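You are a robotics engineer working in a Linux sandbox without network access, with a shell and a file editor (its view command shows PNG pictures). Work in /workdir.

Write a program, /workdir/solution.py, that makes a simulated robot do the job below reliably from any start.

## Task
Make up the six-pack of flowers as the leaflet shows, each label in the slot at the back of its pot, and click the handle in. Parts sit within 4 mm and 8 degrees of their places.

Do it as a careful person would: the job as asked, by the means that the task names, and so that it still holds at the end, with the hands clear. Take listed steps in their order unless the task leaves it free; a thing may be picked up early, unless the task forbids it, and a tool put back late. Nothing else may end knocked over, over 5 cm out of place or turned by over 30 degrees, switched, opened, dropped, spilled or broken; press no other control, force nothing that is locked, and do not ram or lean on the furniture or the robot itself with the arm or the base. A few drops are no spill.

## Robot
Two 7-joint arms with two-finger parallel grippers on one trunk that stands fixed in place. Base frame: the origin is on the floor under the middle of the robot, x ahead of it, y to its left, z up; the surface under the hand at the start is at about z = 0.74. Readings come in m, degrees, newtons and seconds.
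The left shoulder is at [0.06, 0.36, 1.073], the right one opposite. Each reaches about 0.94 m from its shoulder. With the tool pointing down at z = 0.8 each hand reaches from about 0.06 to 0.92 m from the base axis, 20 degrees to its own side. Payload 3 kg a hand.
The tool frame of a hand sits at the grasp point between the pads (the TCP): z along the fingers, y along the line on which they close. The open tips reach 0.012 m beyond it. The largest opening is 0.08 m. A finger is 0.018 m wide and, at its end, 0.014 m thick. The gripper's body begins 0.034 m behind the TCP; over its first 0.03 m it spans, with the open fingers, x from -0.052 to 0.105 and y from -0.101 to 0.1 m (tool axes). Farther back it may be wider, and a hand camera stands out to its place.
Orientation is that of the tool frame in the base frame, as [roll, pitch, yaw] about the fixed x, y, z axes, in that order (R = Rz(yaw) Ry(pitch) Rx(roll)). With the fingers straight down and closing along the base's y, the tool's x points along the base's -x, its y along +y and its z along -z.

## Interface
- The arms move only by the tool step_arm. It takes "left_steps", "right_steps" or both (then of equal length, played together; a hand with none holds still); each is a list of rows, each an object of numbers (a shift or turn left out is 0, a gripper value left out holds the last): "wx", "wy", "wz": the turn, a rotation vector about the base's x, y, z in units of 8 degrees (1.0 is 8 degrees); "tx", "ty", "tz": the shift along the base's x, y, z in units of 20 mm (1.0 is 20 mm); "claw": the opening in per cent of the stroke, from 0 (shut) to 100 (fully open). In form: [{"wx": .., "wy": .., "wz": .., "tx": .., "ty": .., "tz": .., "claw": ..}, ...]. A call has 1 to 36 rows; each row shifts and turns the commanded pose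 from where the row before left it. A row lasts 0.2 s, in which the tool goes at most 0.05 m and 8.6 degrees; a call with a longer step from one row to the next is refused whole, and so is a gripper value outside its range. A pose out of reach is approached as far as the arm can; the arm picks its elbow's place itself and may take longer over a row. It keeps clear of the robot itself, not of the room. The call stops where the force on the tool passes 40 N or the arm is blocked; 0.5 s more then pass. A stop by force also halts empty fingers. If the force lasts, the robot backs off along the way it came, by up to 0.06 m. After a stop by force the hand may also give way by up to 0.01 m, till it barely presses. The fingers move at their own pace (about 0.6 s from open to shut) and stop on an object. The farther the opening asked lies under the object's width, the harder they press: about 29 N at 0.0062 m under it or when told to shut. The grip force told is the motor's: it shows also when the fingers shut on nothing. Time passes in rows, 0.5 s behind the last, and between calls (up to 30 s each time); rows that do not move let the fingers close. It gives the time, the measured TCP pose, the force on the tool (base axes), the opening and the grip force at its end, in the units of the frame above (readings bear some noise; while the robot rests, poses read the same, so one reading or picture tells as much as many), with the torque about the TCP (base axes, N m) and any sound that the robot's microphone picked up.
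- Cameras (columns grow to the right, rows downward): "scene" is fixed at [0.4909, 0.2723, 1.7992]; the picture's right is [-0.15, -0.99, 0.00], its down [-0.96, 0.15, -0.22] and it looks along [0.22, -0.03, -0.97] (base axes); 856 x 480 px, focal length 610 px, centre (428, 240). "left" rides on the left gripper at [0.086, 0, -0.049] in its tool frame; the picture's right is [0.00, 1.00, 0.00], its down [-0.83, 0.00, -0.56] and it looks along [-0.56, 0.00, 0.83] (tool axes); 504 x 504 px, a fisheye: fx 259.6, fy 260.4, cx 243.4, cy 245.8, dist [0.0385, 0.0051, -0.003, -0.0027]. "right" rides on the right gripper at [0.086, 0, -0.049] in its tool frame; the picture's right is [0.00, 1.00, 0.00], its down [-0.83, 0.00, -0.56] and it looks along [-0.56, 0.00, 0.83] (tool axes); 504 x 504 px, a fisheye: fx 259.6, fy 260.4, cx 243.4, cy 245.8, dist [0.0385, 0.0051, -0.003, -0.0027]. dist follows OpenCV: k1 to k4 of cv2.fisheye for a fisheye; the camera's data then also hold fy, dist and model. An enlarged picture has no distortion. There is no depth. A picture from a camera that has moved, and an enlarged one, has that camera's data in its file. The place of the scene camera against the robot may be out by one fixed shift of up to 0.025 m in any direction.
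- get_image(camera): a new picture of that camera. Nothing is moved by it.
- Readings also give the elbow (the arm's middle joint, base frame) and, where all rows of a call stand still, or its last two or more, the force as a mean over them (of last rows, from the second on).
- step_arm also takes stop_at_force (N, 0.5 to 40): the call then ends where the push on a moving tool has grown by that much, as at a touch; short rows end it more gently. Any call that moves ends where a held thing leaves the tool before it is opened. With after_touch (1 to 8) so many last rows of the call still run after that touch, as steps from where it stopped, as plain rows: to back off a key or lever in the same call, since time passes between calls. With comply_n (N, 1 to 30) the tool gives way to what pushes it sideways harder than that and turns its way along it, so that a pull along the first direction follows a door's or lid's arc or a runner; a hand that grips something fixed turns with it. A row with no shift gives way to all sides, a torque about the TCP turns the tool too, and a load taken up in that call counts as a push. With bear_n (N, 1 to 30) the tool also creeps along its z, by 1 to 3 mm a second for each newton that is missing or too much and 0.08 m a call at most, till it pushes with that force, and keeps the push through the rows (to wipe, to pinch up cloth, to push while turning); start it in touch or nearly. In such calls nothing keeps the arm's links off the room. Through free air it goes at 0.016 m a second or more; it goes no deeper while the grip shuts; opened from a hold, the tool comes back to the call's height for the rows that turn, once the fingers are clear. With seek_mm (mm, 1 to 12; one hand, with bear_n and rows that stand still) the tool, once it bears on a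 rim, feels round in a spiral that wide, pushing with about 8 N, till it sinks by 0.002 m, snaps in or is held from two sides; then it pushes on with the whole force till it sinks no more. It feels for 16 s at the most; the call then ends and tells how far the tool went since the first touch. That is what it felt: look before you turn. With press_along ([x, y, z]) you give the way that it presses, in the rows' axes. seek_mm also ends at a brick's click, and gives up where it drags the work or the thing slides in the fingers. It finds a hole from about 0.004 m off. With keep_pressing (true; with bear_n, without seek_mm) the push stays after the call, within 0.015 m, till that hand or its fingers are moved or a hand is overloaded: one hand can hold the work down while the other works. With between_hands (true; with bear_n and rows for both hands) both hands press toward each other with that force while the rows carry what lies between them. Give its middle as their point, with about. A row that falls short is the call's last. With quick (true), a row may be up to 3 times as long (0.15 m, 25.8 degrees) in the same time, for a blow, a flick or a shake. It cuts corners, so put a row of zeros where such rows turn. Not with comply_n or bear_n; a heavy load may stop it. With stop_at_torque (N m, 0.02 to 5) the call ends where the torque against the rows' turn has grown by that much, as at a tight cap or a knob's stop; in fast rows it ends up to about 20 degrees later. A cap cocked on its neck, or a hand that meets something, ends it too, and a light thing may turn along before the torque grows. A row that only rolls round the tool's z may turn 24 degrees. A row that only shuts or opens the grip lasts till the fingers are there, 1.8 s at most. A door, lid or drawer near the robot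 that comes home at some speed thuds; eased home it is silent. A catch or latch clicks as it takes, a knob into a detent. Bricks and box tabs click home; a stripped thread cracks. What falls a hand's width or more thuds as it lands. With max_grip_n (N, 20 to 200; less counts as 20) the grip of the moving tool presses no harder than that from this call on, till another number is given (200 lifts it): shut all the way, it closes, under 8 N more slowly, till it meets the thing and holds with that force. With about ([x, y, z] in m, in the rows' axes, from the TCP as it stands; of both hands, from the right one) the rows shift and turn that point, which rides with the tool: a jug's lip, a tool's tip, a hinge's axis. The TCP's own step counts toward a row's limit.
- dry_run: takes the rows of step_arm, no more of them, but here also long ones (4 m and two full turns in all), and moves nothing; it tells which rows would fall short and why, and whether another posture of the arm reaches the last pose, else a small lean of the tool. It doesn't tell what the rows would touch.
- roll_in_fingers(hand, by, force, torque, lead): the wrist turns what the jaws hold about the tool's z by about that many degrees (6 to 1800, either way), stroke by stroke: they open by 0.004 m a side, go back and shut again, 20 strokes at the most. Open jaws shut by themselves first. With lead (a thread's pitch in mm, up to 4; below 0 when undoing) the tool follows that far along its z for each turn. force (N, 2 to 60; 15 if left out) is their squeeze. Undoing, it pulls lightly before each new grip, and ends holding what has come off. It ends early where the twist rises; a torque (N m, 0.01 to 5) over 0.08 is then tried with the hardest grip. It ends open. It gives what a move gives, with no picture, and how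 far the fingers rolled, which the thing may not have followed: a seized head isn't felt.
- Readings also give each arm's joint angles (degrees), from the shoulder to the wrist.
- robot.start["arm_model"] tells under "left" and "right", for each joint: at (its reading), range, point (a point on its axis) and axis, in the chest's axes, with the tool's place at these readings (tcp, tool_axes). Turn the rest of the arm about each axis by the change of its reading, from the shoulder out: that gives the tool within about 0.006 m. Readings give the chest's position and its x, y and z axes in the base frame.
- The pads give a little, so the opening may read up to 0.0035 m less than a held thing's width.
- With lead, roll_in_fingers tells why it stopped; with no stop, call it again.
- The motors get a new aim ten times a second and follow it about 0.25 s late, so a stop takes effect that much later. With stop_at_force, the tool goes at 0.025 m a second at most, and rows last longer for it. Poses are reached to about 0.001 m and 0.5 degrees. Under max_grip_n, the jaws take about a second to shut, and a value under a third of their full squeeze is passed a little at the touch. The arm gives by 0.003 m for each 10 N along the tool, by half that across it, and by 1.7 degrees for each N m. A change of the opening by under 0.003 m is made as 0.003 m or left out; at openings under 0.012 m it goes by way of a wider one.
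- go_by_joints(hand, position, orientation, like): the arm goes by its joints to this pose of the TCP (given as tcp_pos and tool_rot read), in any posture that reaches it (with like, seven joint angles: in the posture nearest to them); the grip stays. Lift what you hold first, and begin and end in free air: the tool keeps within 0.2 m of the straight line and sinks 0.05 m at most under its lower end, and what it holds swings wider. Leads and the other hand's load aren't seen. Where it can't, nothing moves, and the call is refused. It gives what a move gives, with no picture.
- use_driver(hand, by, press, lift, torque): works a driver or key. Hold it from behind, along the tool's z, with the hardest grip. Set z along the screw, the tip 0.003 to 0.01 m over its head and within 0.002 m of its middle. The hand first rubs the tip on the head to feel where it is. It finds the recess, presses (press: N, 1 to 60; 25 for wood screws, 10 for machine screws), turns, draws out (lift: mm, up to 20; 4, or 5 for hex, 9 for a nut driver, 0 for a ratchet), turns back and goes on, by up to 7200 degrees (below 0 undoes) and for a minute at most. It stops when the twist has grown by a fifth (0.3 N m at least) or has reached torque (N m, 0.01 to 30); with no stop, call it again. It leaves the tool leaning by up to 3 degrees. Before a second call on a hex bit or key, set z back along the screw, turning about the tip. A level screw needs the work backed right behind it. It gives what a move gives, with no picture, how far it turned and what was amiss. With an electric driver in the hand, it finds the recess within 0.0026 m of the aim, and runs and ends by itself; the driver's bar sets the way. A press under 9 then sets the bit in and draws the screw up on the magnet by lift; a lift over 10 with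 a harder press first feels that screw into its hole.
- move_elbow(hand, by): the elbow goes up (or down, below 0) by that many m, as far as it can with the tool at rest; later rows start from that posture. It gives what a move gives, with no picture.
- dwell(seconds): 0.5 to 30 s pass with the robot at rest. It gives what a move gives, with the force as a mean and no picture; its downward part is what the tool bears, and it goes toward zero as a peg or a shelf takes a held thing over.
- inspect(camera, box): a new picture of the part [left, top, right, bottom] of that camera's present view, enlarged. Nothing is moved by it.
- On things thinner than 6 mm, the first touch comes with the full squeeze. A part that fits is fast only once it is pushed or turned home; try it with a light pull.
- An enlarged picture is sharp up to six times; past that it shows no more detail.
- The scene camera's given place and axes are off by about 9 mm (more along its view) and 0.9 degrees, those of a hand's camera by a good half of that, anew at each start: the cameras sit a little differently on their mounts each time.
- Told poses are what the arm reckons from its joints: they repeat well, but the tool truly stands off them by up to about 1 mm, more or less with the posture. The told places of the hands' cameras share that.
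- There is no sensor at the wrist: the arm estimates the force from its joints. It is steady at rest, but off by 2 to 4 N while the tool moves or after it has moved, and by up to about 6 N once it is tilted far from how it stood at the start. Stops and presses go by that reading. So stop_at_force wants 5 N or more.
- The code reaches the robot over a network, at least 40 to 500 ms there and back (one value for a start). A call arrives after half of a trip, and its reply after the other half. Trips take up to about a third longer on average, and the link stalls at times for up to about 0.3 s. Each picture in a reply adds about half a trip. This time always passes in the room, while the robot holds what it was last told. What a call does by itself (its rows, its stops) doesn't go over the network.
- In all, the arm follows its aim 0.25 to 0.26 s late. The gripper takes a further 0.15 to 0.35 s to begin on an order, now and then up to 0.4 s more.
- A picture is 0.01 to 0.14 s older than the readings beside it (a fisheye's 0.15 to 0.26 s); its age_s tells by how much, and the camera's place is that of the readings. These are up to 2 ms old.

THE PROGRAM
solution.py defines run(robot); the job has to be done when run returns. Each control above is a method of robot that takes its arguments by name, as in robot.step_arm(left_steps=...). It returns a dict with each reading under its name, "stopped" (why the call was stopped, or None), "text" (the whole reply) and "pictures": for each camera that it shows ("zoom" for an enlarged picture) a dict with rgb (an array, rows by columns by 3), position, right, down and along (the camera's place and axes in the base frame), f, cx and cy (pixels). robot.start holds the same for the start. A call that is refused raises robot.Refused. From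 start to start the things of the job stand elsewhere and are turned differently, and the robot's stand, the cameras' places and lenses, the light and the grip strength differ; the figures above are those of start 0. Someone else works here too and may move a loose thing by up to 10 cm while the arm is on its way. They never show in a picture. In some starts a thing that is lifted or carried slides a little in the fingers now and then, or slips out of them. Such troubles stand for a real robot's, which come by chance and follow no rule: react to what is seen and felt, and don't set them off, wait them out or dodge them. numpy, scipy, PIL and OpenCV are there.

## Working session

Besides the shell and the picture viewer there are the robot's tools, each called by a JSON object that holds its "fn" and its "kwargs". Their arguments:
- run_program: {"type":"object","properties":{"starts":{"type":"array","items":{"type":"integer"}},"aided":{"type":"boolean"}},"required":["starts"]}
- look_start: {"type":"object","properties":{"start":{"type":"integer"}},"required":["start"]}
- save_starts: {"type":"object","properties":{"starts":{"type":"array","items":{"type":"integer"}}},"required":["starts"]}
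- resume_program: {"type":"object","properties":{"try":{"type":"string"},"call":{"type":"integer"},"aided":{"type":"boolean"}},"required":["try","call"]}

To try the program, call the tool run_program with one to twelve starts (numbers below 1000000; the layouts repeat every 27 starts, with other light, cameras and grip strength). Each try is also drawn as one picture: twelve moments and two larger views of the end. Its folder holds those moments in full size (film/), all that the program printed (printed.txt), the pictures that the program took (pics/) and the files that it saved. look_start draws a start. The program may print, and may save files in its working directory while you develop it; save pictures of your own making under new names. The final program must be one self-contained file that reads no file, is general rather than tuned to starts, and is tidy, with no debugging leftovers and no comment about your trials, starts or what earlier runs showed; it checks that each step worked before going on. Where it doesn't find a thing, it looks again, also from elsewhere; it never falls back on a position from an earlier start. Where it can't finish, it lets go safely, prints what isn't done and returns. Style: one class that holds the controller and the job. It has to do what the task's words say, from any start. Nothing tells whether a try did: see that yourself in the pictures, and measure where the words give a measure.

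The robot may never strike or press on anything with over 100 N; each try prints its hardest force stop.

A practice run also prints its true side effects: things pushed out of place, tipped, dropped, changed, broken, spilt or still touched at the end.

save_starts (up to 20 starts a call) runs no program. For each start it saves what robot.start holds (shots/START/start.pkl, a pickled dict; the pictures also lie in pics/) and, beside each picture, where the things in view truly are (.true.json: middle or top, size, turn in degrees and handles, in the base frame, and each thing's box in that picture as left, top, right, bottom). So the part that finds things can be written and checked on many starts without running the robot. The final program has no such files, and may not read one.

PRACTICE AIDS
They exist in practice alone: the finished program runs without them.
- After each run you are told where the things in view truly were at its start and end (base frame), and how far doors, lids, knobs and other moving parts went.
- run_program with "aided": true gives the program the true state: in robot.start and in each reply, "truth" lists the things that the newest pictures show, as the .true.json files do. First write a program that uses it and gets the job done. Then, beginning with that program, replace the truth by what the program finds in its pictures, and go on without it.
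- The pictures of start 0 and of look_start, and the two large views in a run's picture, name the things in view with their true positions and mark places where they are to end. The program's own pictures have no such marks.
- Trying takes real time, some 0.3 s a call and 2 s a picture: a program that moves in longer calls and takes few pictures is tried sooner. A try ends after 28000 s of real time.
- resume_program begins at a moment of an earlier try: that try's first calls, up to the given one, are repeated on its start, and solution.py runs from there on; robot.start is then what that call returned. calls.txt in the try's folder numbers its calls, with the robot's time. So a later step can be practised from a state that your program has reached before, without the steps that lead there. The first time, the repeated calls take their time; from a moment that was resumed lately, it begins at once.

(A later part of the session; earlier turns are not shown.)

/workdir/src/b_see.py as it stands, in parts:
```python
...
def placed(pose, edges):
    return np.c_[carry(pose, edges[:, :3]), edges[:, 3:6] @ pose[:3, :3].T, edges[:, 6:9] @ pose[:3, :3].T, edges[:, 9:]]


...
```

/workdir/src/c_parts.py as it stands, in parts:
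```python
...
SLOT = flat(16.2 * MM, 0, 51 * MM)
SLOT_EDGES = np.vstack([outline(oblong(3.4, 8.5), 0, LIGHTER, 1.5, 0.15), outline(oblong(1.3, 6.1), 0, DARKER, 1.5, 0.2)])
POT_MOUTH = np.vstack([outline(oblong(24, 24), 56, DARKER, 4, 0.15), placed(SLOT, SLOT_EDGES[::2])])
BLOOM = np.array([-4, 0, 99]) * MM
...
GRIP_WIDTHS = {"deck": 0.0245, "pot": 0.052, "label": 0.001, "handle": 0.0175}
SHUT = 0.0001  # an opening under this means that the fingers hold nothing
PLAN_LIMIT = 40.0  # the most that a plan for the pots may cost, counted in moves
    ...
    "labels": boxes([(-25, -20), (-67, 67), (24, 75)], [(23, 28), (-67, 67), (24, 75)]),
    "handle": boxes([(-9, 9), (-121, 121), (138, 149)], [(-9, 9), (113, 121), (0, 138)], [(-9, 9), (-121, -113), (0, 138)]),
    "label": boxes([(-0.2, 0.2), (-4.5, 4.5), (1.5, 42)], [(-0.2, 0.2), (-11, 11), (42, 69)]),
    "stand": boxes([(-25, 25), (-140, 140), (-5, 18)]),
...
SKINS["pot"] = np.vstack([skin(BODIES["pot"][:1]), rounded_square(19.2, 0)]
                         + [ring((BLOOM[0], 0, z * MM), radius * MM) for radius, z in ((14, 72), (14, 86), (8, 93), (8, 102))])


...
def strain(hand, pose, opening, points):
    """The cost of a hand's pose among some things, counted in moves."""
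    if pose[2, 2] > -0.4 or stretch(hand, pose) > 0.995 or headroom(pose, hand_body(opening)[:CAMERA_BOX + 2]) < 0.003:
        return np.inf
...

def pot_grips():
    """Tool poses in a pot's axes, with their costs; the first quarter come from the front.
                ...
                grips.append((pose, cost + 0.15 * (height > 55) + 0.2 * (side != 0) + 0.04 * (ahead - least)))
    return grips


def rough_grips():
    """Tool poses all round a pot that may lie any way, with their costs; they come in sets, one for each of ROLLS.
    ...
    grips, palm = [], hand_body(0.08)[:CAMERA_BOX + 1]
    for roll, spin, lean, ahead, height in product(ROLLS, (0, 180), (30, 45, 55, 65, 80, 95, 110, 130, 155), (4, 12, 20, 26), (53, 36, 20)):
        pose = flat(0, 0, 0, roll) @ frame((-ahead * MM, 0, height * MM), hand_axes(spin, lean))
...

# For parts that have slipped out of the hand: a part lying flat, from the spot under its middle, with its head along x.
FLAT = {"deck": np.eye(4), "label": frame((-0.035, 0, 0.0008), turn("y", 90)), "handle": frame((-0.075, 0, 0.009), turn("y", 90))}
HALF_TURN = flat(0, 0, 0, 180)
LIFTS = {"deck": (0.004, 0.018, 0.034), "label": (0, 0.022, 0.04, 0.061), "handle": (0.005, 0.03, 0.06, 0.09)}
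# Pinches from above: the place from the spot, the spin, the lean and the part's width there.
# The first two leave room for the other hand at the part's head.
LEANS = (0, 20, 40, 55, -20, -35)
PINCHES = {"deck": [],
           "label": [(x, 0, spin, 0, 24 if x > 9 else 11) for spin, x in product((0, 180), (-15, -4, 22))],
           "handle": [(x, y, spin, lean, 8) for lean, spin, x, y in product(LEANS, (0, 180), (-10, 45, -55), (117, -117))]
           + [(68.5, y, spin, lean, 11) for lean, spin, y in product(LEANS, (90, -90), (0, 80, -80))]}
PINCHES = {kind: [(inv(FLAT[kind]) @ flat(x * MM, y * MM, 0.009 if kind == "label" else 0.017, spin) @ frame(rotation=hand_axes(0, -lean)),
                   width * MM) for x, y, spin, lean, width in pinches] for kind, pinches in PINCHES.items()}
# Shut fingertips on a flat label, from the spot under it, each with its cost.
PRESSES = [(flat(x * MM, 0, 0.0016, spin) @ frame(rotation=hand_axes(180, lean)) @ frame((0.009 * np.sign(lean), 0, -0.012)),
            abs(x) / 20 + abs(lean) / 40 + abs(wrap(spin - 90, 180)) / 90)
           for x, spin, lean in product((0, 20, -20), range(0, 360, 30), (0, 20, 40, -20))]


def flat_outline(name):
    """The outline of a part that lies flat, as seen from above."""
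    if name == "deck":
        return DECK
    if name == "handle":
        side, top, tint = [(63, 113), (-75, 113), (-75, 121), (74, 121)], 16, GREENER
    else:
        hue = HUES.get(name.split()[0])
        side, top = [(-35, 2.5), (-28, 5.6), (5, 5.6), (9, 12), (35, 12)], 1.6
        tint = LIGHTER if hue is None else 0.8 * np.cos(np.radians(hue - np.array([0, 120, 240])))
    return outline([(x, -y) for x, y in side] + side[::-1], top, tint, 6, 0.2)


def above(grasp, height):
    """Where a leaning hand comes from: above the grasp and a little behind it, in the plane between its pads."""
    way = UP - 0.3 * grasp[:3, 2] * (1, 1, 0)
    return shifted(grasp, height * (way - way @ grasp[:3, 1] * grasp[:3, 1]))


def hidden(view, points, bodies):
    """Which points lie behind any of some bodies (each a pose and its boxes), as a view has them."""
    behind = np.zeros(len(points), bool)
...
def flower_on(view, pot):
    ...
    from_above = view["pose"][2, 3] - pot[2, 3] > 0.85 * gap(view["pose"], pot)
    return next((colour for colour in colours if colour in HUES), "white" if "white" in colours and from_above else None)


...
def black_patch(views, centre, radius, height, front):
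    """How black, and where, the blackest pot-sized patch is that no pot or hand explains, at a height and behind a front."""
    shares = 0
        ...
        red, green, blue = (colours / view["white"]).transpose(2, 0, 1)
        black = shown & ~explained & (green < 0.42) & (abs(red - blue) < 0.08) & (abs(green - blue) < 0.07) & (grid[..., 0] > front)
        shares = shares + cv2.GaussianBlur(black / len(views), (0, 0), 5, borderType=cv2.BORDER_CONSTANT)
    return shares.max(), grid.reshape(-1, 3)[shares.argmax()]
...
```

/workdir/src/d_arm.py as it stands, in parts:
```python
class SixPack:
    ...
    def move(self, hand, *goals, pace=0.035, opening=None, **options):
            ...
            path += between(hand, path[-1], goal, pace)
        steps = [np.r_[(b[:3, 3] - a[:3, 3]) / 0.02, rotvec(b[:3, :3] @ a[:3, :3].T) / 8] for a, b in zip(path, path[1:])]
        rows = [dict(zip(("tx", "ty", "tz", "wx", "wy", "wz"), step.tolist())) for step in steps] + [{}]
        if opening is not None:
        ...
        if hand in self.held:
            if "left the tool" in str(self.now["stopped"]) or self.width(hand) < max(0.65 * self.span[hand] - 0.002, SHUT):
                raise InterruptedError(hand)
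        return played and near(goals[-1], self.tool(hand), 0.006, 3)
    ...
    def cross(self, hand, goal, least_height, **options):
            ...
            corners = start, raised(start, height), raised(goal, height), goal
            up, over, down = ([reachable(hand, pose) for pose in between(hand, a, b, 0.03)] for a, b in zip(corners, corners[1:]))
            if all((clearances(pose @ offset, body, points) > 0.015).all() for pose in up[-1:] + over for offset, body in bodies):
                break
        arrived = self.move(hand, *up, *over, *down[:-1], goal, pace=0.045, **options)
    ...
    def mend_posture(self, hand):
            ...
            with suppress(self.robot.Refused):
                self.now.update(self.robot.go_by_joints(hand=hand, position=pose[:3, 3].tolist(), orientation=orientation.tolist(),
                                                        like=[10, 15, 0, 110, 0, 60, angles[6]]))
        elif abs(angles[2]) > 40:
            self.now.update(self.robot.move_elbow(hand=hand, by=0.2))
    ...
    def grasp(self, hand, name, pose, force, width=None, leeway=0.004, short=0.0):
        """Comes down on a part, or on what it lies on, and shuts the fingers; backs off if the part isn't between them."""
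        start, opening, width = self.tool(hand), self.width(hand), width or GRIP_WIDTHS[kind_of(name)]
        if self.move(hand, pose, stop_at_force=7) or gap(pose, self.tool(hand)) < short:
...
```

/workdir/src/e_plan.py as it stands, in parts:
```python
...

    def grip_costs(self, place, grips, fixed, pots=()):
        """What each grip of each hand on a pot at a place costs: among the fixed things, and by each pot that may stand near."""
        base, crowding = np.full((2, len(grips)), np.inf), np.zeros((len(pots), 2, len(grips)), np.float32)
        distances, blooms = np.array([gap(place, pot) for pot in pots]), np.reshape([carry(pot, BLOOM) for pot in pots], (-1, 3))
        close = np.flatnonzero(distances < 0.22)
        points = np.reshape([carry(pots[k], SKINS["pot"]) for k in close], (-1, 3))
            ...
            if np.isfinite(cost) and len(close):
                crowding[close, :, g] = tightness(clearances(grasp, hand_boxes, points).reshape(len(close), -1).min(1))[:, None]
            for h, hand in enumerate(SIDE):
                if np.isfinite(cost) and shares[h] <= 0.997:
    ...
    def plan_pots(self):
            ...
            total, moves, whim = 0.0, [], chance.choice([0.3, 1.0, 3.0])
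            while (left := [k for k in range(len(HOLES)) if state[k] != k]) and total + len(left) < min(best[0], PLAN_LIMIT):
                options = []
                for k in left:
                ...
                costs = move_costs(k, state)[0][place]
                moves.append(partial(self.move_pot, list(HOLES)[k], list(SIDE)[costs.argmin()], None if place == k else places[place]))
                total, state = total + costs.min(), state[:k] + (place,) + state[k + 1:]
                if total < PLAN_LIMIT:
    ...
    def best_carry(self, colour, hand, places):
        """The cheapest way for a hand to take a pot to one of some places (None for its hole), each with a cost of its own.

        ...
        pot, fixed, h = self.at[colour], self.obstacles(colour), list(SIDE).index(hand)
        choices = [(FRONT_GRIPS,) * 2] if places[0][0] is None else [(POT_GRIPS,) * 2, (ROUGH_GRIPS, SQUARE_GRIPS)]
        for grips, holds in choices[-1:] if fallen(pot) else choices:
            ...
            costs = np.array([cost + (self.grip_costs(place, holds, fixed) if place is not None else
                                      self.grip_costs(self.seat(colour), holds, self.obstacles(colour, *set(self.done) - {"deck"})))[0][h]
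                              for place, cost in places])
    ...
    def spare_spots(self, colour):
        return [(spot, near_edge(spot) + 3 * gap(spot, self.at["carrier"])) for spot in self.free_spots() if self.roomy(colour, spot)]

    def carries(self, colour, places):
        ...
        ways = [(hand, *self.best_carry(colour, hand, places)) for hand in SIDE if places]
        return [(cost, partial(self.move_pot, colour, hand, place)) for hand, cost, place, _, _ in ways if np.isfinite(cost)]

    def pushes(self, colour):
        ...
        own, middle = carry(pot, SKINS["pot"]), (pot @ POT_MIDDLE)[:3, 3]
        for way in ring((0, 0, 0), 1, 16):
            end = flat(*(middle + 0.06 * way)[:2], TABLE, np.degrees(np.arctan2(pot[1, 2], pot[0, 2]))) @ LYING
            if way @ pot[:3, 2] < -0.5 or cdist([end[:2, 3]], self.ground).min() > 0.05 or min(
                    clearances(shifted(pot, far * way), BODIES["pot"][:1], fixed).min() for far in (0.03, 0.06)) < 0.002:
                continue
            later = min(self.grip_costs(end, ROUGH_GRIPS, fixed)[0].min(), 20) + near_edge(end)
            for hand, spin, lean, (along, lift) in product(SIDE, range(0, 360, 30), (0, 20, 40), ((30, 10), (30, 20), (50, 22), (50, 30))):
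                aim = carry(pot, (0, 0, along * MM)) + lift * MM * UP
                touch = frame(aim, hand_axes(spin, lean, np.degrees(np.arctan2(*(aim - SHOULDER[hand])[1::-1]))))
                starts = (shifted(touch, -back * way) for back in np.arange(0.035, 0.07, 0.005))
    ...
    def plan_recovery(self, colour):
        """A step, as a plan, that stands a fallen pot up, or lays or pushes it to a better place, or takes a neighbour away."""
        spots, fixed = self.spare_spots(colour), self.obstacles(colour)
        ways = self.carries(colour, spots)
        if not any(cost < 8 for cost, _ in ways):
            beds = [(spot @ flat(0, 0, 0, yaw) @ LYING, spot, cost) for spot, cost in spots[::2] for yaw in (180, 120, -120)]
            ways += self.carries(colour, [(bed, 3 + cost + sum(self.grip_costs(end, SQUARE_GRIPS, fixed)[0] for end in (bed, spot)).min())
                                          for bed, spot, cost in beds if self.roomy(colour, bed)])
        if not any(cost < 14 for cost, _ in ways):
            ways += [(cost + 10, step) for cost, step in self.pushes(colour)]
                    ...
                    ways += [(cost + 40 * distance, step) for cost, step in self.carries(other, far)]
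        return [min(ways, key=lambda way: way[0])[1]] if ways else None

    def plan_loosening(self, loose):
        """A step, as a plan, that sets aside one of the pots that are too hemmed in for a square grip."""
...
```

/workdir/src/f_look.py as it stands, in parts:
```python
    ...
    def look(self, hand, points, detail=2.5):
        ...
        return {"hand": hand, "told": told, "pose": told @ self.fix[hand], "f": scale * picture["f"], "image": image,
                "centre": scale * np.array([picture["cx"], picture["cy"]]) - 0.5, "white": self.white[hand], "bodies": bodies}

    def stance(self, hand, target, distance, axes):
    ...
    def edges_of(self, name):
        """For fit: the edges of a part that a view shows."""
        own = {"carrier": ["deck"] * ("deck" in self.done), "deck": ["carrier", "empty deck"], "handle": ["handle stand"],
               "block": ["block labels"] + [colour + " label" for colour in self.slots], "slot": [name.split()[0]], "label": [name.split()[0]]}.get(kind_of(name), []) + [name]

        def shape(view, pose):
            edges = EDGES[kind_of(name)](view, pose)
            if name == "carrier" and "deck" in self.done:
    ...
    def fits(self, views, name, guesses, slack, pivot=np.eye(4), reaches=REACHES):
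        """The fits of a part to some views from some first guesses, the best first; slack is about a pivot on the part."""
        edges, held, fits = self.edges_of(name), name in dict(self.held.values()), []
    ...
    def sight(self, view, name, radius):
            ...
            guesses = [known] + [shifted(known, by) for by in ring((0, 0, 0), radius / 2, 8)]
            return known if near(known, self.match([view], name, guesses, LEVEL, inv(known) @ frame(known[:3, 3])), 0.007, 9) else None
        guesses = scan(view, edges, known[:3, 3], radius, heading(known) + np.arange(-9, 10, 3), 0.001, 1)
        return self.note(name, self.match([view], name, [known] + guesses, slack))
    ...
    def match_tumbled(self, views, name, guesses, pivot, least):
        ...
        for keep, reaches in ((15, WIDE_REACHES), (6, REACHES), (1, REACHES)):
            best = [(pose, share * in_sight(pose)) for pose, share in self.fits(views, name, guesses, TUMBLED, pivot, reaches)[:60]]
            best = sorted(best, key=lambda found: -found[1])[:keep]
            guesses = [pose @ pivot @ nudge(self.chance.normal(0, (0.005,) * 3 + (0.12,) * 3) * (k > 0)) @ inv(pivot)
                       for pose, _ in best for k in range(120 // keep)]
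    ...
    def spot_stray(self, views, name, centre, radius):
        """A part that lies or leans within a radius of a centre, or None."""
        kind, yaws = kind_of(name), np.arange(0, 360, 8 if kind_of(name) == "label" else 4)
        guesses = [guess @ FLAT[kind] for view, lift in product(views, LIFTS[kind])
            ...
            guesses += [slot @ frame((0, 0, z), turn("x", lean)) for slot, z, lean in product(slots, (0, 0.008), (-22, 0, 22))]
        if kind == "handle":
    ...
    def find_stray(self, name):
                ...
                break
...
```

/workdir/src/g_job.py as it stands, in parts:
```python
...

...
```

```bash
cd /workdir && python3 - <<'E'
from ed import Ed
Ed('src/b_see.py').rep('''    return np.c_[carry(pose, edges[:, :3]), edges[:, 3:6] @ pose[:3, :3].T, edges[:, 6:9] @ pose[:3, :3].T, edges[:, 9:]]
''','''    axes = pose[:3, :3].T
    return np.c_[carry(pose, edges[:, :3]), edges[:, 3:6] @ axes, edges[:, 6:9] @ axes, edges[:, 9:]]
''')
c=Ed('src/c_parts.py')
c.rep("1.5, 0.15), outline(oblong(1.3, 6.1)","1.5, 0.15),\n                        outline(oblong(1.3, 6.1)")
c.rep('''(138, 149)], [(-9, 9), (113, 121)''','''(138, 149)],\n                    [(-9, 9), (113, 121)''')
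c.rep('''radius * MM) for radius, z in ((14, 72)''','''radius * MM)\n                            for radius, z in ((14, 72)''')
c.cut('''    if pose[2, 2] > -0.4 or stretch''','''def pot_grips''','''    body = hand_body(opening)
    if pose[2, 2] > -0.4 or stretch(hand, pose) > 0.995 or headroom(pose, body[:CAMERA_BOX + 2]) < 0.003:
        return np.inf
    room = clearances(pose, body, points).min()
    return tightness(room - 0.001) + brushing(cdist(wrist_balls(hand, pose), points).min())


''')
c.cut('''    for roll, spin, lean, ahead, height in product(ROLLS''','''    return grips


ROLLS''','''    leans = (30, 45, 55, 65, 80, 95, 110, 130, 155)
    for roll, spin, lean, ahead, height in product(ROLLS, (0, 180), leans, (4, 12, 20, 26), (53, 36, 20)):
        pose = flat(0, 0, 0, roll) @ frame((-ahead * MM, 0, height * MM), hand_axes(spin, lean))
        cost = abs(wrap(roll, 90)) / 12 + 0.03 * (ahead + 53 - height) + 2 ** ((ahead - 17 - height / 6) / 3)
        cost += 3 * tightness(clearances(pose, palm, SKINS["pot"]).min() - 0.004) if cost < 6 else np.inf
        grips.append((pose, cost))
''')
c.cut('''# For parts that have slipped out of the hand: a part lying flat''','''def flat_outline''','''# For parts that have slipped out of the hand: a part lying flat, from the spot under its middle, with its head along x.
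FLAT = {"deck": np.eye(4), "label": frame((-0.035, 0, 0.0008), turn("y", 90)),
        "handle": frame((-0.075, 0, 0.009), turn("y", 90))}
HALF_TURN = flat(0, 0, 0, 180)
LIFTS = {"deck": (0.004, 0.018, 0.034), "label": (0, 0.022, 0.04, 0.061), "handle": (0.005, 0.03, 0.06, 0.09)}


def pinch_grips(kind):
    """Tool poses that pinch a flat-lying part from above, each with the part's width there.

    The first two leave room for the other hand at the part's head.
    """
    leans, height, places = (0, 20, 40, 55, -20, -35), 0.009 if kind == "label" else 0.017, []
    if kind == "label":
        places += [(x, 0, spin, 0, 24 if x > 9 else 11) for spin, x in product((0, 180), (-15, -4, 22))]
    if kind == "handle":
        places += [(x, y, spin, lean, 8) for lean, spin, x, y in product(leans, (0, 180), (-10, 45, -55), (117, -117))]
        places += [(68.5, y, spin, lean, 11) for lean, spin, y in product(leans, (90, -90), (0, 80, -80))]
    return [(inv(FLAT[kind]) @ flat(x * MM, y * MM, height, spin) @ frame(rotation=hand_axes(0, -lean)), width * MM)
            for x, y, spin, lean, width in places]


def fingertip_presses():
    """Poses of shut fingertips on a flat label, from the spot under it, with their costs."""
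    presses = []
    for x, spin, lean in product((0, 20, -20), range(0, 360, 30), (0, 20, 40, -20)):
        tip = flat(x * MM, 0, 0.0016, spin) @ frame(rotation=hand_axes(180, lean))
        cost = abs(x) / 20 + abs(lean) / 40 + abs(wrap(spin - 90, 180)) / 90
        presses.append((tip @ flat(0.009 * np.sign(lean), 0, -0.012), cost))
    return presses


PINCHES, PRESSES = {kind: pinch_grips(kind) for kind in FLAT}, fingertip_presses()


def underside(name, pose):
    """The spot under the middle of a part that lies about flat."""
    return pose @ inv(FLAT[kind_of(name)])


''')
c.rep('''    return next((colour for colour in colours if colour in HUES), "white" if "white" in colours and from_above else None)
''','''    pale = "white" if "white" in colours and from_above else None
    return next((colour for colour in colours if colour in HUES), pale)
''')
c.rep('''    """How black, and where, the blackest pot-sized patch is that no pot or hand explains, at a height and behind a front."""''','''    """How black, and where, the blackest pot-sized patch behind a front is that no known pot or hand explains."""''')
c.rep('''        black = shown & ~explained & (green < 0.42) & (abs(red - blue) < 0.08) & (abs(green - blue) < 0.07) & (grid[..., 0] > front)
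''','''        black = (green < 0.42) & (abs(red - blue) < 0.08) & (abs(green - blue) < 0.07)
        black &= shown & ~explained & (grid[..., 0] > front)
''')
d=Ed('src/d_arm.py')
d.rep('''.T) / 8] for a, b in zip(path, path[1:])]''','''.T) / 8]\n                 for a, b in zip(path, path[1:])]''')
d.rep('''            if "left the tool" in str(self.now["stopped"]) or self.width(hand) < max(0.65 * self.span[hand] - 0.002, SHUT):
''','''            empty = self.width(hand) < max(0.65 * self.span[hand] - 0.002, SHUT)
            if empty or "left the tool" in str(self.now["stopped"]):
''')
d.rep('''between(hand, a, b, 0.03)] for a, b in zip(corners, corners[1:]))''','''between(hand, a, b, 0.03)]\n                              for a, b in zip(corners, corners[1:]))''')
d.rep(''' > 0.015).all() for pose in up[-1:]''',''' > 0.015).all()\n                   for pose in up[-1:]''')
d.rep('''self.robot.go_by_joints(hand=hand, position=pose[:3, 3].tolist(), orientation=orientation.tolist(),
                                                        like=[10, 15, 0, 110, 0, 60, angles[6]]))''','''self.robot.go_by_joints(hand=hand, position=pose[:3, 3].tolist(),
                                                        orientation=orientation.tolist(),
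                                                        like=[10, 15, 0, 110, 0, 60, angles[6]]))''')
d.rep('''        """Comes down on a part, or on what it lies on, and shuts the fingers; backs off if the part isn't between them."""
''','''        """Comes down on a part and shuts the fingers; backs off if the part isn't between them.

        A touch that comes only a little short of the pose is taken for that of what the part lies on.
        """
''')
e=Ed('src/e_plan.py')
e.rep('''        """What each grip of each hand on a pot at a place costs: among the fixed things, and by each pot that may stand near."""
''','''        """What each hand's grips on a pot at a place cost: among the fixed things, and by each pot that may be near."""
''')
e.rep('''        distances, blooms = np.array([gap(place, pot) for pot in pots]), np.reshape([carry(pot, BLOOM) for pot in pots], (-1, 3))
''','''        distances = np.array([gap(place, pot) for pot in pots])
        blooms = np.reshape([carry(pot, BLOOM) for pot in pots], (-1, 3))
''')
e.rep('''                crowding[close, :, g] = tightness(clearances(grasp, hand_boxes, points).reshape(len(close), -1).min(1))[:, None]
''','''                room = clearances(grasp, hand_boxes, points).reshape(len(close), -1).min(1)
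                crowding[close, :, g] = tightness(room)[:, None]
''')
e.rep('''            while (left := [k for k in range(len(HOLES)) if state[k] != k]) and total + len(left) < min(best[0], PLAN_LIMIT):
''','''            while left := [k for k in range(len(HOLES)) if state[k] != k]:
                if total + len(left) >= min(best[0], PLAN_LIMIT):
                    break
''')
e.rep('''                moves.append(partial(self.move_pot, list(HOLES)[k], list(SIDE)[costs.argmin()], None if place == k else places[place]))
''','''                goal = None if place == k else places[place]
                moves.append(partial(self.move_pot, list(HOLES)[k], list(SIDE)[costs.argmin()], goal))
''')
e.rep('''"""The cheapest way for a hand to take a pot to one of some places (None for its hole), each with a cost of its own.''','''"""The cheapest way for a hand to take a pot to one of some places (None for its hole), each with its cost.''')
e.rep('''        choices = [(FRONT_GRIPS,)''','''        round_hole = self.obstacles(colour, *set(self.done) - {"deck"})
        choices = [(FRONT_GRIPS,)''')
e.rep('''self.grip_costs(self.seat(colour), holds, self.obstacles(colour, *set(self.done) - {"deck"})))[0][h]''','''self.grip_costs(self.seat(colour), holds, round_hole))[0][h]''')
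e.rep('''self.at["carrier"])) for spot in self.free_spots() if''','''self.at["carrier"]))\n                for spot in self.free_spots() if''')
e.rep('''hand, place)) for hand, cost, place, _, _ in ways''','''hand, place))\n                for hand, cost, place, _, _ in ways''')
e.cut('''            if way @ pot[:3, 2] < -0.5 or cdist''','''            later = min(self.grip_costs(end''','''            room = min(clearances(shifted(pot, far * way), BODIES["pot"][:1], fixed).min() for far in (0.03, 0.06))
            if way @ pot[:3, 2] < -0.5 or cdist([end[:2, 3]], self.ground).min() > 0.05 or room < 0.002:
                continue
''')
e.rep('''(0, 20, 40), ((30, 10), (30, 20), (50, 22), (50, 30))):
                aim = carry(pot, (0, 0, along * MM)) + lift * MM * UP
''','''(0, 20, 40), aims):
''').rep("for hand, spin, lean, (along, lift) in product","for hand, spin, lean, aim in product")
e.rep('''        for way in ring((0, 0, 0), 1, 16):
''','''        aims = [carry(pot, (0, 0, z * MM)) + lift * MM * UP for z, lift in ((30, 10), (30, 20), (50, 22), (50, 30))]
        for way in ring((0, 0, 0), 1, 16):
''')
e.rep('''"""A step, as a plan, that stands a fallen pot up, or lays or pushes it to a better place, or takes a neighbour away."""''','''"""A plan of one step that stands a fallen pot up, lays or pushes it to a better place, or moves a neighbour."""''')
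e.cut('''            beds = [(spot @ flat(0, 0, 0, yaw) @ LYING''','''        if not any(cost < 14''','''            beds = []
            for (spot, cost), yaw in product(spots[::2], (180, 120, -120)):
                if self.roomy(colour, bed := spot @ flat(0, 0, 0, yaw) @ LYING):
                    raising = sum(self.grip_costs(end, SQUARE_GRIPS, fixed)[0] for end in (bed, spot)).min()
                    beds.append((bed, 3 + cost + raising))
            ways += self.carries(colour, beds)
''')
e.rep("if not any(cost < 14 for cost, _ in ways):","if cheapest(ways)[0] >= 14:").rep("if not any(cost < 8 for cost, _ in ways):","if cheapest(ways)[0] >= 8:")
e.cut('''        return [min(ways, key=lambda way: way[0])[1]] if ways else None

    def plan_loosening''',None,'''        return [cheapest(ways)[1]] if ways else None

    def plan_loosening(self, loose):
        """A plan of one step that sets aside one of the pots that are too hemmed in for a square grip."""
        ways = []
        for colour in loose:
            if self.grip_costs(self.at[colour], FRONT_GRIPS, self.obstacles(colour))[0].min() > 4:
                ways += self.carries(colour, [(spot, cost) for spot, cost in self.spare_spots(colour)
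                                              if min(gap(spot, self.at[other]) for other in HOLES) > 0.11])
        return [cheapest(ways)[1]] if ways else None

    # Planning for the other parts, once they have slipped out of the hand

    def pinches(self, name, pose, hands=SIDE, count=None):
        """The ways to pinch a part at a pose from above: each a cost, a hand, a grip and the part's width there."""
        points = self.obstacles(name)
        points = points[points[:, 2] > min(underside(name, pose)[2, 3] + 0.002, TABLE + 0.1)]
        return [(strain(hand, pose @ grip, width + 0.008, points) + 3 * abs((pose @ grip)[2, 1]), hand, grip, width)
                for hand in hands for grip, width in PINCHES[kind_of(name)][:count]]

    def passing_pinch(self, name, pose):
        """The cheapest of the pinches from which the left hand can take a part over."""
        return cheapest(self.pinches(name, pose, ["right"], 2))

    def beds(self, name):
        """Where a part may lie flat so that the right hand can pinch it, each with a cost."""
        kind, points = kind_of(name), self.obstacles(name) * (1, 1, 0) + TABLE * UP
        poses = [flat(x, y, TABLE, yaw) @ FLAT[kind] for x, y in self.ground[::2] for yaw in range(0, 360, 45)]
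        return [(pose, self.passing_pinch(name, pose)[0] + near_edge(underside(name, pose)))
                for pose in poses if clearances(pose, BODIES[kind], points).min() > 0.019]

    def drags(self, name):
        """The ways, each a cost and a step, to slide a flat label under shut fingertips to where it can be pinched."""
        under, points, ways = underside(name, self.at[name]), self.obstacles(name), []
        spot, points = flat(*under[:3, 3], heading(under)), points[points[:, 2] > under[2, 3] + 0.002]
        presses = [(cost + strain(hand, spot @ press, 0, points), hand, press)
                   for hand in SIDE for press, cost in PRESSES]
        presses = sorted((press for press in presses if np.isfinite(press[0])), key=lambda press: press[0])[:40]
        for way, far, yaw in product(ring((0, 0, 0), 1, 12), (0.04, 0.08, 0.13), (0, 45, -45, 90, -90)):
            path = [shifted(spot @ flat(0, 0, 0, yaw * part ** 2), far * part * way) for part in np.linspace(0, 1, 5)]
            end = levelled(path[-1])
            if cdist([end[:2, 3]], self.ground).min() > 0.03:
                continue
            later = self.passing_pinch(name, end @ FLAT["label"])[0]
            for cost, hand, press in presses if later < 3 else []:
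                if np.isfinite(passing := max(strain(hand, pose @ press, 0, points) for pose in path[1:])):
                    ways.append((cost + passing + later + near_edge(end) + 5 * far + abs(yaw) / 180,
                                 partial(self.drag_label, name, hand, press, path)))
                    break
        return ways

    def plan_regain(self, name, grips):
        """The next step toward the left hand holding a stray part by one of some grips."""
        pose, kind, points, ways = self.at[name], kind_of(name), self.obstacles(name, "empty deck"), []
        for turned, grip in product((pose, pose @ HALF_TURN), grips):
            step = partial(self.take_stray, name, "left", turned, grip)
            if kind == "deck":
                ways.append((-turned[1, 1], step))
            elif headroom(turned @ grip, hand_body(0.035)) > 0.002:
                ways.append((strain("left", turned @ grip, GRIP_WIDTHS[kind] + 0.016, points), step))
        if kind != "deck":
            cost, _, grip, width = self.passing_pinch(name, pose)
            ways.append((cost + 2, partial(self.pass_stray, name, grip, width, grips[0])))
        if cheapest(ways)[0] > 6:
            beds = self.beds(name)
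            for cost, hand, grip, width in sorted(self.pinches(name, pose), key=lambda way: way[0])[:8]:
                ways += [(cost + 6 + later + gap(bed, pose) + strain(hand, bed @ grip, width, points),
                          partial(self.lay_stray, name, hand, grip, width, bed)) for bed, later in beds if cost < 8]
        if kind == "label" and cheapest(ways)[0] > 4:
            ways += [(cost + 4, step) for cost, step in self.drags(name)]
        cost, step = cheapest(ways)
        if cost == np.inf:
            raise RuntimeError(f"the {name} has slipped to where the fingers don't get at it")
        return step

    def meeting(self, name, grip):
        """Where the right hand holds its load out to the left one, and that pose the way round that suits a grip."""
        kind, points, ways = kind_of(name), self.obstacles(), []
        for (x, y), tilt, yaw in product(self.ground[::2], (35, 50), (60, 90, 120)):
            pose = flat(x, y, TABLE + 0.1, yaw) @ frame(rotation=turn("y", -tilt)) @ FLAT[kind]
            right = self.tool_for("right", pose)
            holding = strain("right", right, 0.03, points) + 20 * near_edge(underside(name, pose)) + abs(yaw - 90) / 60
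            if holding < 9 and clearances(pose, BODIES[kind], points).min() > 0.019:
                for turned in (pose, pose @ HALF_TURN):
                    left = turned @ grip
                    reach = max(stretch("right", right), stretch("left", left))
                    ways.append((holding + strain("left", left, 0.04, points) + reach + left[2, 2], (pose, turned)))
        cost, poses = cheapest(ways)
        if cost == np.inf:
            raise RuntimeError(f"the {name} can't be passed from hand to hand")
        return poses
''')
f=Ed('src/f_look.py')
f.rep('''- 0.5, "white": self.white[hand], "bodies": bodies}''','''- 0.5,\n                "white": self.white[hand], "bodies": bodies}''')
f.cut('''        own = {"carrier"''','''        def shape(view, pose):
            edges = EDGES''','''        joined = {"carrier": ["deck"] * ("deck" in self.done), "deck": ["carrier", "empty deck"],
                  "block": ["block labels"] + [colour + " label" for colour in self.slots],
                  "handle": ["handle stand"], "slot": name.split()[:1], "label": name.split()[:1], "pot": []}
        own = [name, *joined[kind_of(name)]]

''')
f.rep('''"""The fits of a part to some views from some first guesses, the best first; slack is about a pivot on the part."""''','''"""The fits of a part to some views from some guesses, the best first; slack is about a pivot on the part."""''')
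f.rep('''            return known if near(known, self.match([view], name, guesses, LEVEL, inv(known) @ frame(known[:3, 3])), 0.007, 9) else None
''','''            seen = self.match([view], name, guesses, LEVEL, inv(known) @ frame(known[:3, 3]))
            return known if near(known, seen, 0.007, 9) else None
''')
f.rep('''            best = [(pose, share * in_sight(pose)) for pose, share in self.fits(views, name, guesses, TUMBLED, pivot, reaches)[:60]]
            best = sorted(best, key=lambda found: -found[1])[:keep]
''','''            fits = self.fits(views, name, guesses, TUMBLED, pivot, reaches)[:60]
            best = sorted(((pose, share * in_sight(pose)) for pose, share in fits), key=lambda found: -found[1])[:keep]
''')
f.cut('''        kind, yaws = kind_of(name), np.arange(0, 360, 8 if''','''        if kind == "handle":
            guesses += [guess for view''','''        kind = kind_of(name)
        step, cell = (8, 0.002) if kind == "label" else (4, 0.004)
        guesses = [guess @ FLAT[kind] for view, lift in product(views, LIFTS[kind])
                   for guess in scan(view, flat_outline(name), centre + lift * UP, radius, range(0, 360, step), cell, 4)]
        if kind == "label":
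            slots = [self.at["block"] @ slot for slot in BLOCK_SLOTS] + [self.label_seat(name.split()[0])]
            guesses += [guess @ frame((0, 0, 0.055), turn("y", -45)) @ flat(0, 0, -0.055) for guess in guesses]
            guesses += [slot @ frame((0, 0, z), turn("x", lean))
                        for slot, z, lean in product(slots, (0, 0.008), (-22, 0, 22))]
''')
f.rep('''last, radius = (self.at.pop(name) @ inv(FLAT[kind]))[:2, 3],''','''last, radius = underside(name, self.at.pop(name))[:2, 3],''')
f.rep('''(pose @ inv(FLAT[kind]))[:3, 3], size''','''underside(name, pose)[:3, 3], size''').rep('''if (pose @ inv(FLAT[kind]))[2, 2] > 0''','''if underside(name, pose)[2, 2] > 0''').rep('''levelled(pose @ inv(FLAT[kind]))''','''levelled(underside(name, pose))''').rep('''near(level, pose @ inv(FLAT[kind]), 0.003''','''near(level, underside(name, pose), 0.003''')
f.rep('''            if (clearances(pose, BODIES["pot"][:1] * 0.7, carrier) > 0).all() or min(gap(pose, self.seat(hole)) for hole in HOLES) < 0.008:
''','''            in_hole = min(gap(pose, self.seat(hole)) for hole in HOLES) < 0.008
            if in_hole or (clearances(pose, BODIES["pot"][:1] * 0.7, carrier) > 0).all():
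''')
f.rep('''            view["bodies"].update({name: (self.at[name], BODIES[kind_of(name)]) for name in names if name not in missing})
''','''            view["bodies"].update({name: (self.at[name], BODIES[kind_of(name)]) for name in set(names) - set(missing)})
''')
f.rep('''            views.append(self.view_from(hand, np.r_[centre[:2], TABLE], 0.65 * distance, distance, spin * SIDE[hand], lean))
''','''            target = np.r_[centre[:2], TABLE]
            views.append(self.view_from(hand, target, 0.65 * distance, distance, spin * SIDE[hand], lean))
''')
e=Ed('src/e_plan.py'); e.rep('''    def grip_costs(''','''    def label_seat(self, colour):
        return shifted(self.at[colour] @ SLOT, -SLOT_DEPTH * UP)

    def grip_costs(''')
g=Ed('src/g_job.py')
g.cut('''        self.ground = [(x, y) for x in np.arange(back''','''    def check_load''','''        grid = product(np.arange(back, hull[:, 0, 0].min() + 0.025, -0.03), centre[1] + np.arange(-0.2, 0.53, 0.04))
        self.ground = [spot for spot in grid if cv2.pointPolygonTest(hull, spot, True) > 0.02
                       or any(bare(view, (*spot, TABLE)) for view in views)]

''')
g.rep('''turn("y", swing)) for swing in range(-15, 16, 3) for x in (0, -4, 4) for z in (0, 5)]''','''turn("y", swing))\n                 for swing, x, z in product(range(-15, 16, 3), (0, -4, 4), (0, 5))]''')
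g.cut('''    def regain(''','''    def put_back(''','''    def regain(self, name, grips):
        """Takes a step toward holding a stray part in the left hand by one of some grips; tells if it is now held."""
        self.find_stray(name)
        self.check_carrier(self.working)
        return self.plan_regain(name, grips)()

    def take_stray(self, name, hand, pose, grip, pinch=None):
        """Lifts a stray part by its usual grip, or by a pinch of a given width."""
        kind, self.at[name] = kind_of(name), pose
        opening = pinch + 0.008 if pinch else GRIP_WIDTHS[kind] + 0.016
        force = GENTLE if pinch and kind == "label" else FIRM
        self.travel(hand, reachable(hand, backed(pose @ grip, 0.04)), opening=opening)
        if not self.grasp(hand, name, pose @ grip, force, pinch, short=0.011 if kind == "deck" else 0.005):
            return False
        self.move(hand, reachable(hand, above(self.tool(hand), 0.04)), pace=0.01)
        return True

    def lay_stray(self, name, hand, grip, width, bed):
        """Lays a stray part down in a better place; returns False, as it is then still to be taken."""
        if self.take_stray(name, hand, self.at[name], grip, width):
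            self.put_down(hand, bed)
        return False

    def drag_label(self, name, hand, press, path):
        """Slides a flat label along a path under shut fingertips; returns False, as it is then still to be taken."""
        touch = path[0] @ press
        self.travel(hand, shifted(touch, 0.02 * UP), opening=0)
        self.move(hand, shifted(touch, -0.008 * UP), pace=0.002, stop_at_force=7)
        higher = self.tool(hand)[2, 3] - touch[2, 3] - 0.0015
        if abs(higher) < 0.012:
            self.move(hand, *(shifted(pose @ press, higher * UP) for pose in path[1:]), pace=0.008, stop_at_force=18)
            self.at[name] = self.tool(hand) @ inv(press) @ FLAT["label"]
        self.rise(hand, 0.04, opening=0.05)
        return False

    def pass_stray(self, name, pinch, width, grip):
        """The right hand pinches a part and holds it out, and the left takes it over by a grip."""
        if not self.take_stray(name, "right", self.at[name], pinch, width):
            return False
        pose, turned = self.meeting(name, grip)
        self.travel("right", self.tool_for("right", pose))
        self.at[name] = self.load("right") @ inv(pose) @ turned
        grasp = self.at[name] @ grip
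        self.cross("left", backed(grasp, 0.05), 0.95, opening=GRIP_WIDTHS[kind_of(name)] + 0.02)
        if not self.grasp("left", name, grasp, FIRM):
            self.park("left")
            self.put_down("right")
            return False
        del self.held["right"]
        self.working, self.taken_from["left"] = "left", self.origin[name]
        self.claw("right", width + 0.02)
        self.move("right", backed(self.tool("right"), 0.06), pace=0.02)
        self.park("right")
        return True

''')
g.cut('''    def put_back(''','''    # The deck''','''    def put_down(self, hand, place=None):
        """Sets the thing in a hand down at a place, or where it was taken."""
        goal = self.tool_for(hand, self.taken_from[hand] if place is None else place)
        self.travel(hand, reachable(hand, shifted(goal, 0.04 * UP)))
        self.move(hand, goal, pace=0.005, stop_at_force=6)
        self.release(hand, self.width(hand) + 0.009)

''')
g.s=g.s.replace('self.put_back','self.put_down').replace('DECK_GRIP, 200)','DECK_GRIP, FIRM)').replace('@ grip, 200)','@ grip, FIRM)').replace('HANDLE_GRIP, 200)','HANDLE_GRIP, FIRM)').replace('grasp, 20, leeway','grasp, GENTLE, leeway')
g.rep('''        return self.look(hand, ring(carry(self.at[colour], (0, 0, 0.042)), 0.06), 1.3 if fallen(self.at[colour]) else 2.5)
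''','''        pot = self.at[colour]
        return self.look(hand, ring(carry(pot, (0, 0, 0.042)), 0.06), 1.3 if fallen(pot) else 2.5)
''')
g.rep('''        if not near(goal, self.sight(self.look_at_pot(hand, colour), colour, 0.012), 0.004 if place is None else 0.01, 8):
''','''        seen = self.sight(self.look_at_pot(hand, colour), colour, 0.012)
        if not near(goal, seen, 0.004 if place is None else 0.01, 8):
''')
g.rep('''            self.slots.update({colour: slot for slot in BLOCK_SLOTS if (colour := commonest_colour(view, carry(block @ slot, HEAD_FACE)))})
''','''            for slot in BLOCK_SLOTS:
                if colour := commonest_colour(view, carry(block @ slot, HEAD_FACE)):
                    self.slots[colour] = slot
''')
g.rep('''name, seat = colour + " label", shifted(self.at[colour] @ SLOT, -SLOT_DEPTH * UP)''','''name, seat = colour + " label", self.label_seat(colour)''')
g.rep('''        facing = heading(self.at["carrier"]) + 65
        self.cross("right", self.stance("right", carry(self.at["carrier"], (0, -0.07, 0.08)), 0.34, hand_axes(facing, 22, facing)), 0.95)
''','''        facing, target = heading(self.at["carrier"]) + 65, carry(self.at["carrier"], (0, -0.07, 0.08))
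        self.cross("right", self.stance("right", target, 0.34, hand_axes(facing, 22, facing)), 0.95)
''')
g.rep('''        print(f"Stopped: {trouble}. Not done:", ", ".join(name + " pot" * (name in HOLES) for name in parts if name not in self.done))
''','''        undone = [name + " pot" * (name in HOLES) for name in parts if name not in self.done]
        print(f"Stopped: {trouble}. Not done: {', '.join(undone) or 'taking the hands away'}.")
''')
Ed('src/c_parts.py').rep('''SHUT = 0.0001''','''GENTLE, FIRM = 20, 200  # the most that a grip may press with, in newtons
SHUT = 0.0001''')
E
sed -i 's/put_back/put_down/g' dev.py ex3.py
awk 'length($0)>120{printf "%s:%d:%s\n", substr(FILENAME,5,1), FNR, $0}' src/*.py
cat > lint.py <<'E'
import ast,glob,builtins,re
src=''.join(open(f).read() for f in sorted(glob.glob('/workdir/src/*.py'))); t=ast.parse(src)
loads=[n.id for n in ast.walk(t) if isinstance(n,ast.Name) and isinstance(n.ctx,ast.Load)]+[n.attr for n in ast.walk(t) if isinstance(n,ast.Attribute) and isinstance(n.ctx,ast.Load)]
G={}; exec(src,G)
print('unused',[k for k in G if k not in loads and k[0]!='_'],[k for k in vars(G['SixPack']) if k not in loads and k[0]!='_'])
print('no method',{n.attr for n in ast.walk(t) if isinstance(n,ast.Attribute) and isinstance(n.value,ast.Name) and n.value.id=='self' and not hasattr(G['SixPack'],n.attr) and not re.search(r'self\.%s = '%n.attr,src)})
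tops=[n for n in t.body if isinstance(n,ast.FunctionDef)]+[m for n in t.body if isinstance(n,ast.ClassDef) for m in n.body if isinstance(m,ast.FunctionDef)]
for fn in tops:
    st={n.id for n in ast.walk(fn) if isinstance(n,ast.Name) and isinstance(n.ctx,ast.Store)}|{a.arg for a in ast.walk(fn) if isinstance(a,ast.arg)}|{n.name for n in ast.walk(fn) if isinstance(n,ast.FunctionDef) and n is not fn}|{n.name for n in ast.walk(fn) if isinstance(n,ast.ExceptHandler)}
    ld={n.id for n in ast.walk(fn) if isinstance(n,ast.Name) and isinstance(n.ctx,ast.Load)}
    u=ld-st-set(G)-set(dir(builtins)); v=st-ld-{'_','self',None}; sh=(st&set(G))
    if u or v or sh: print(fn.name,'undefined',u,'unused',v,'shadows',sh)
print(len(src.split('\n')),'lines; triple blanks',len(re.findall(r'\n\n\n\n',src)))
E
python3 lint.py
```

```text
f:155:                   for guess in scan(view, flat_outline(name), centre + lift * UP, radius, range(0, 360, step), cell, 4)]
unused ['run'] []
no method set()
scan undefined set() unused set() shadows {'near', 'kind_of'}
1844 lines; triple blanks 1
```

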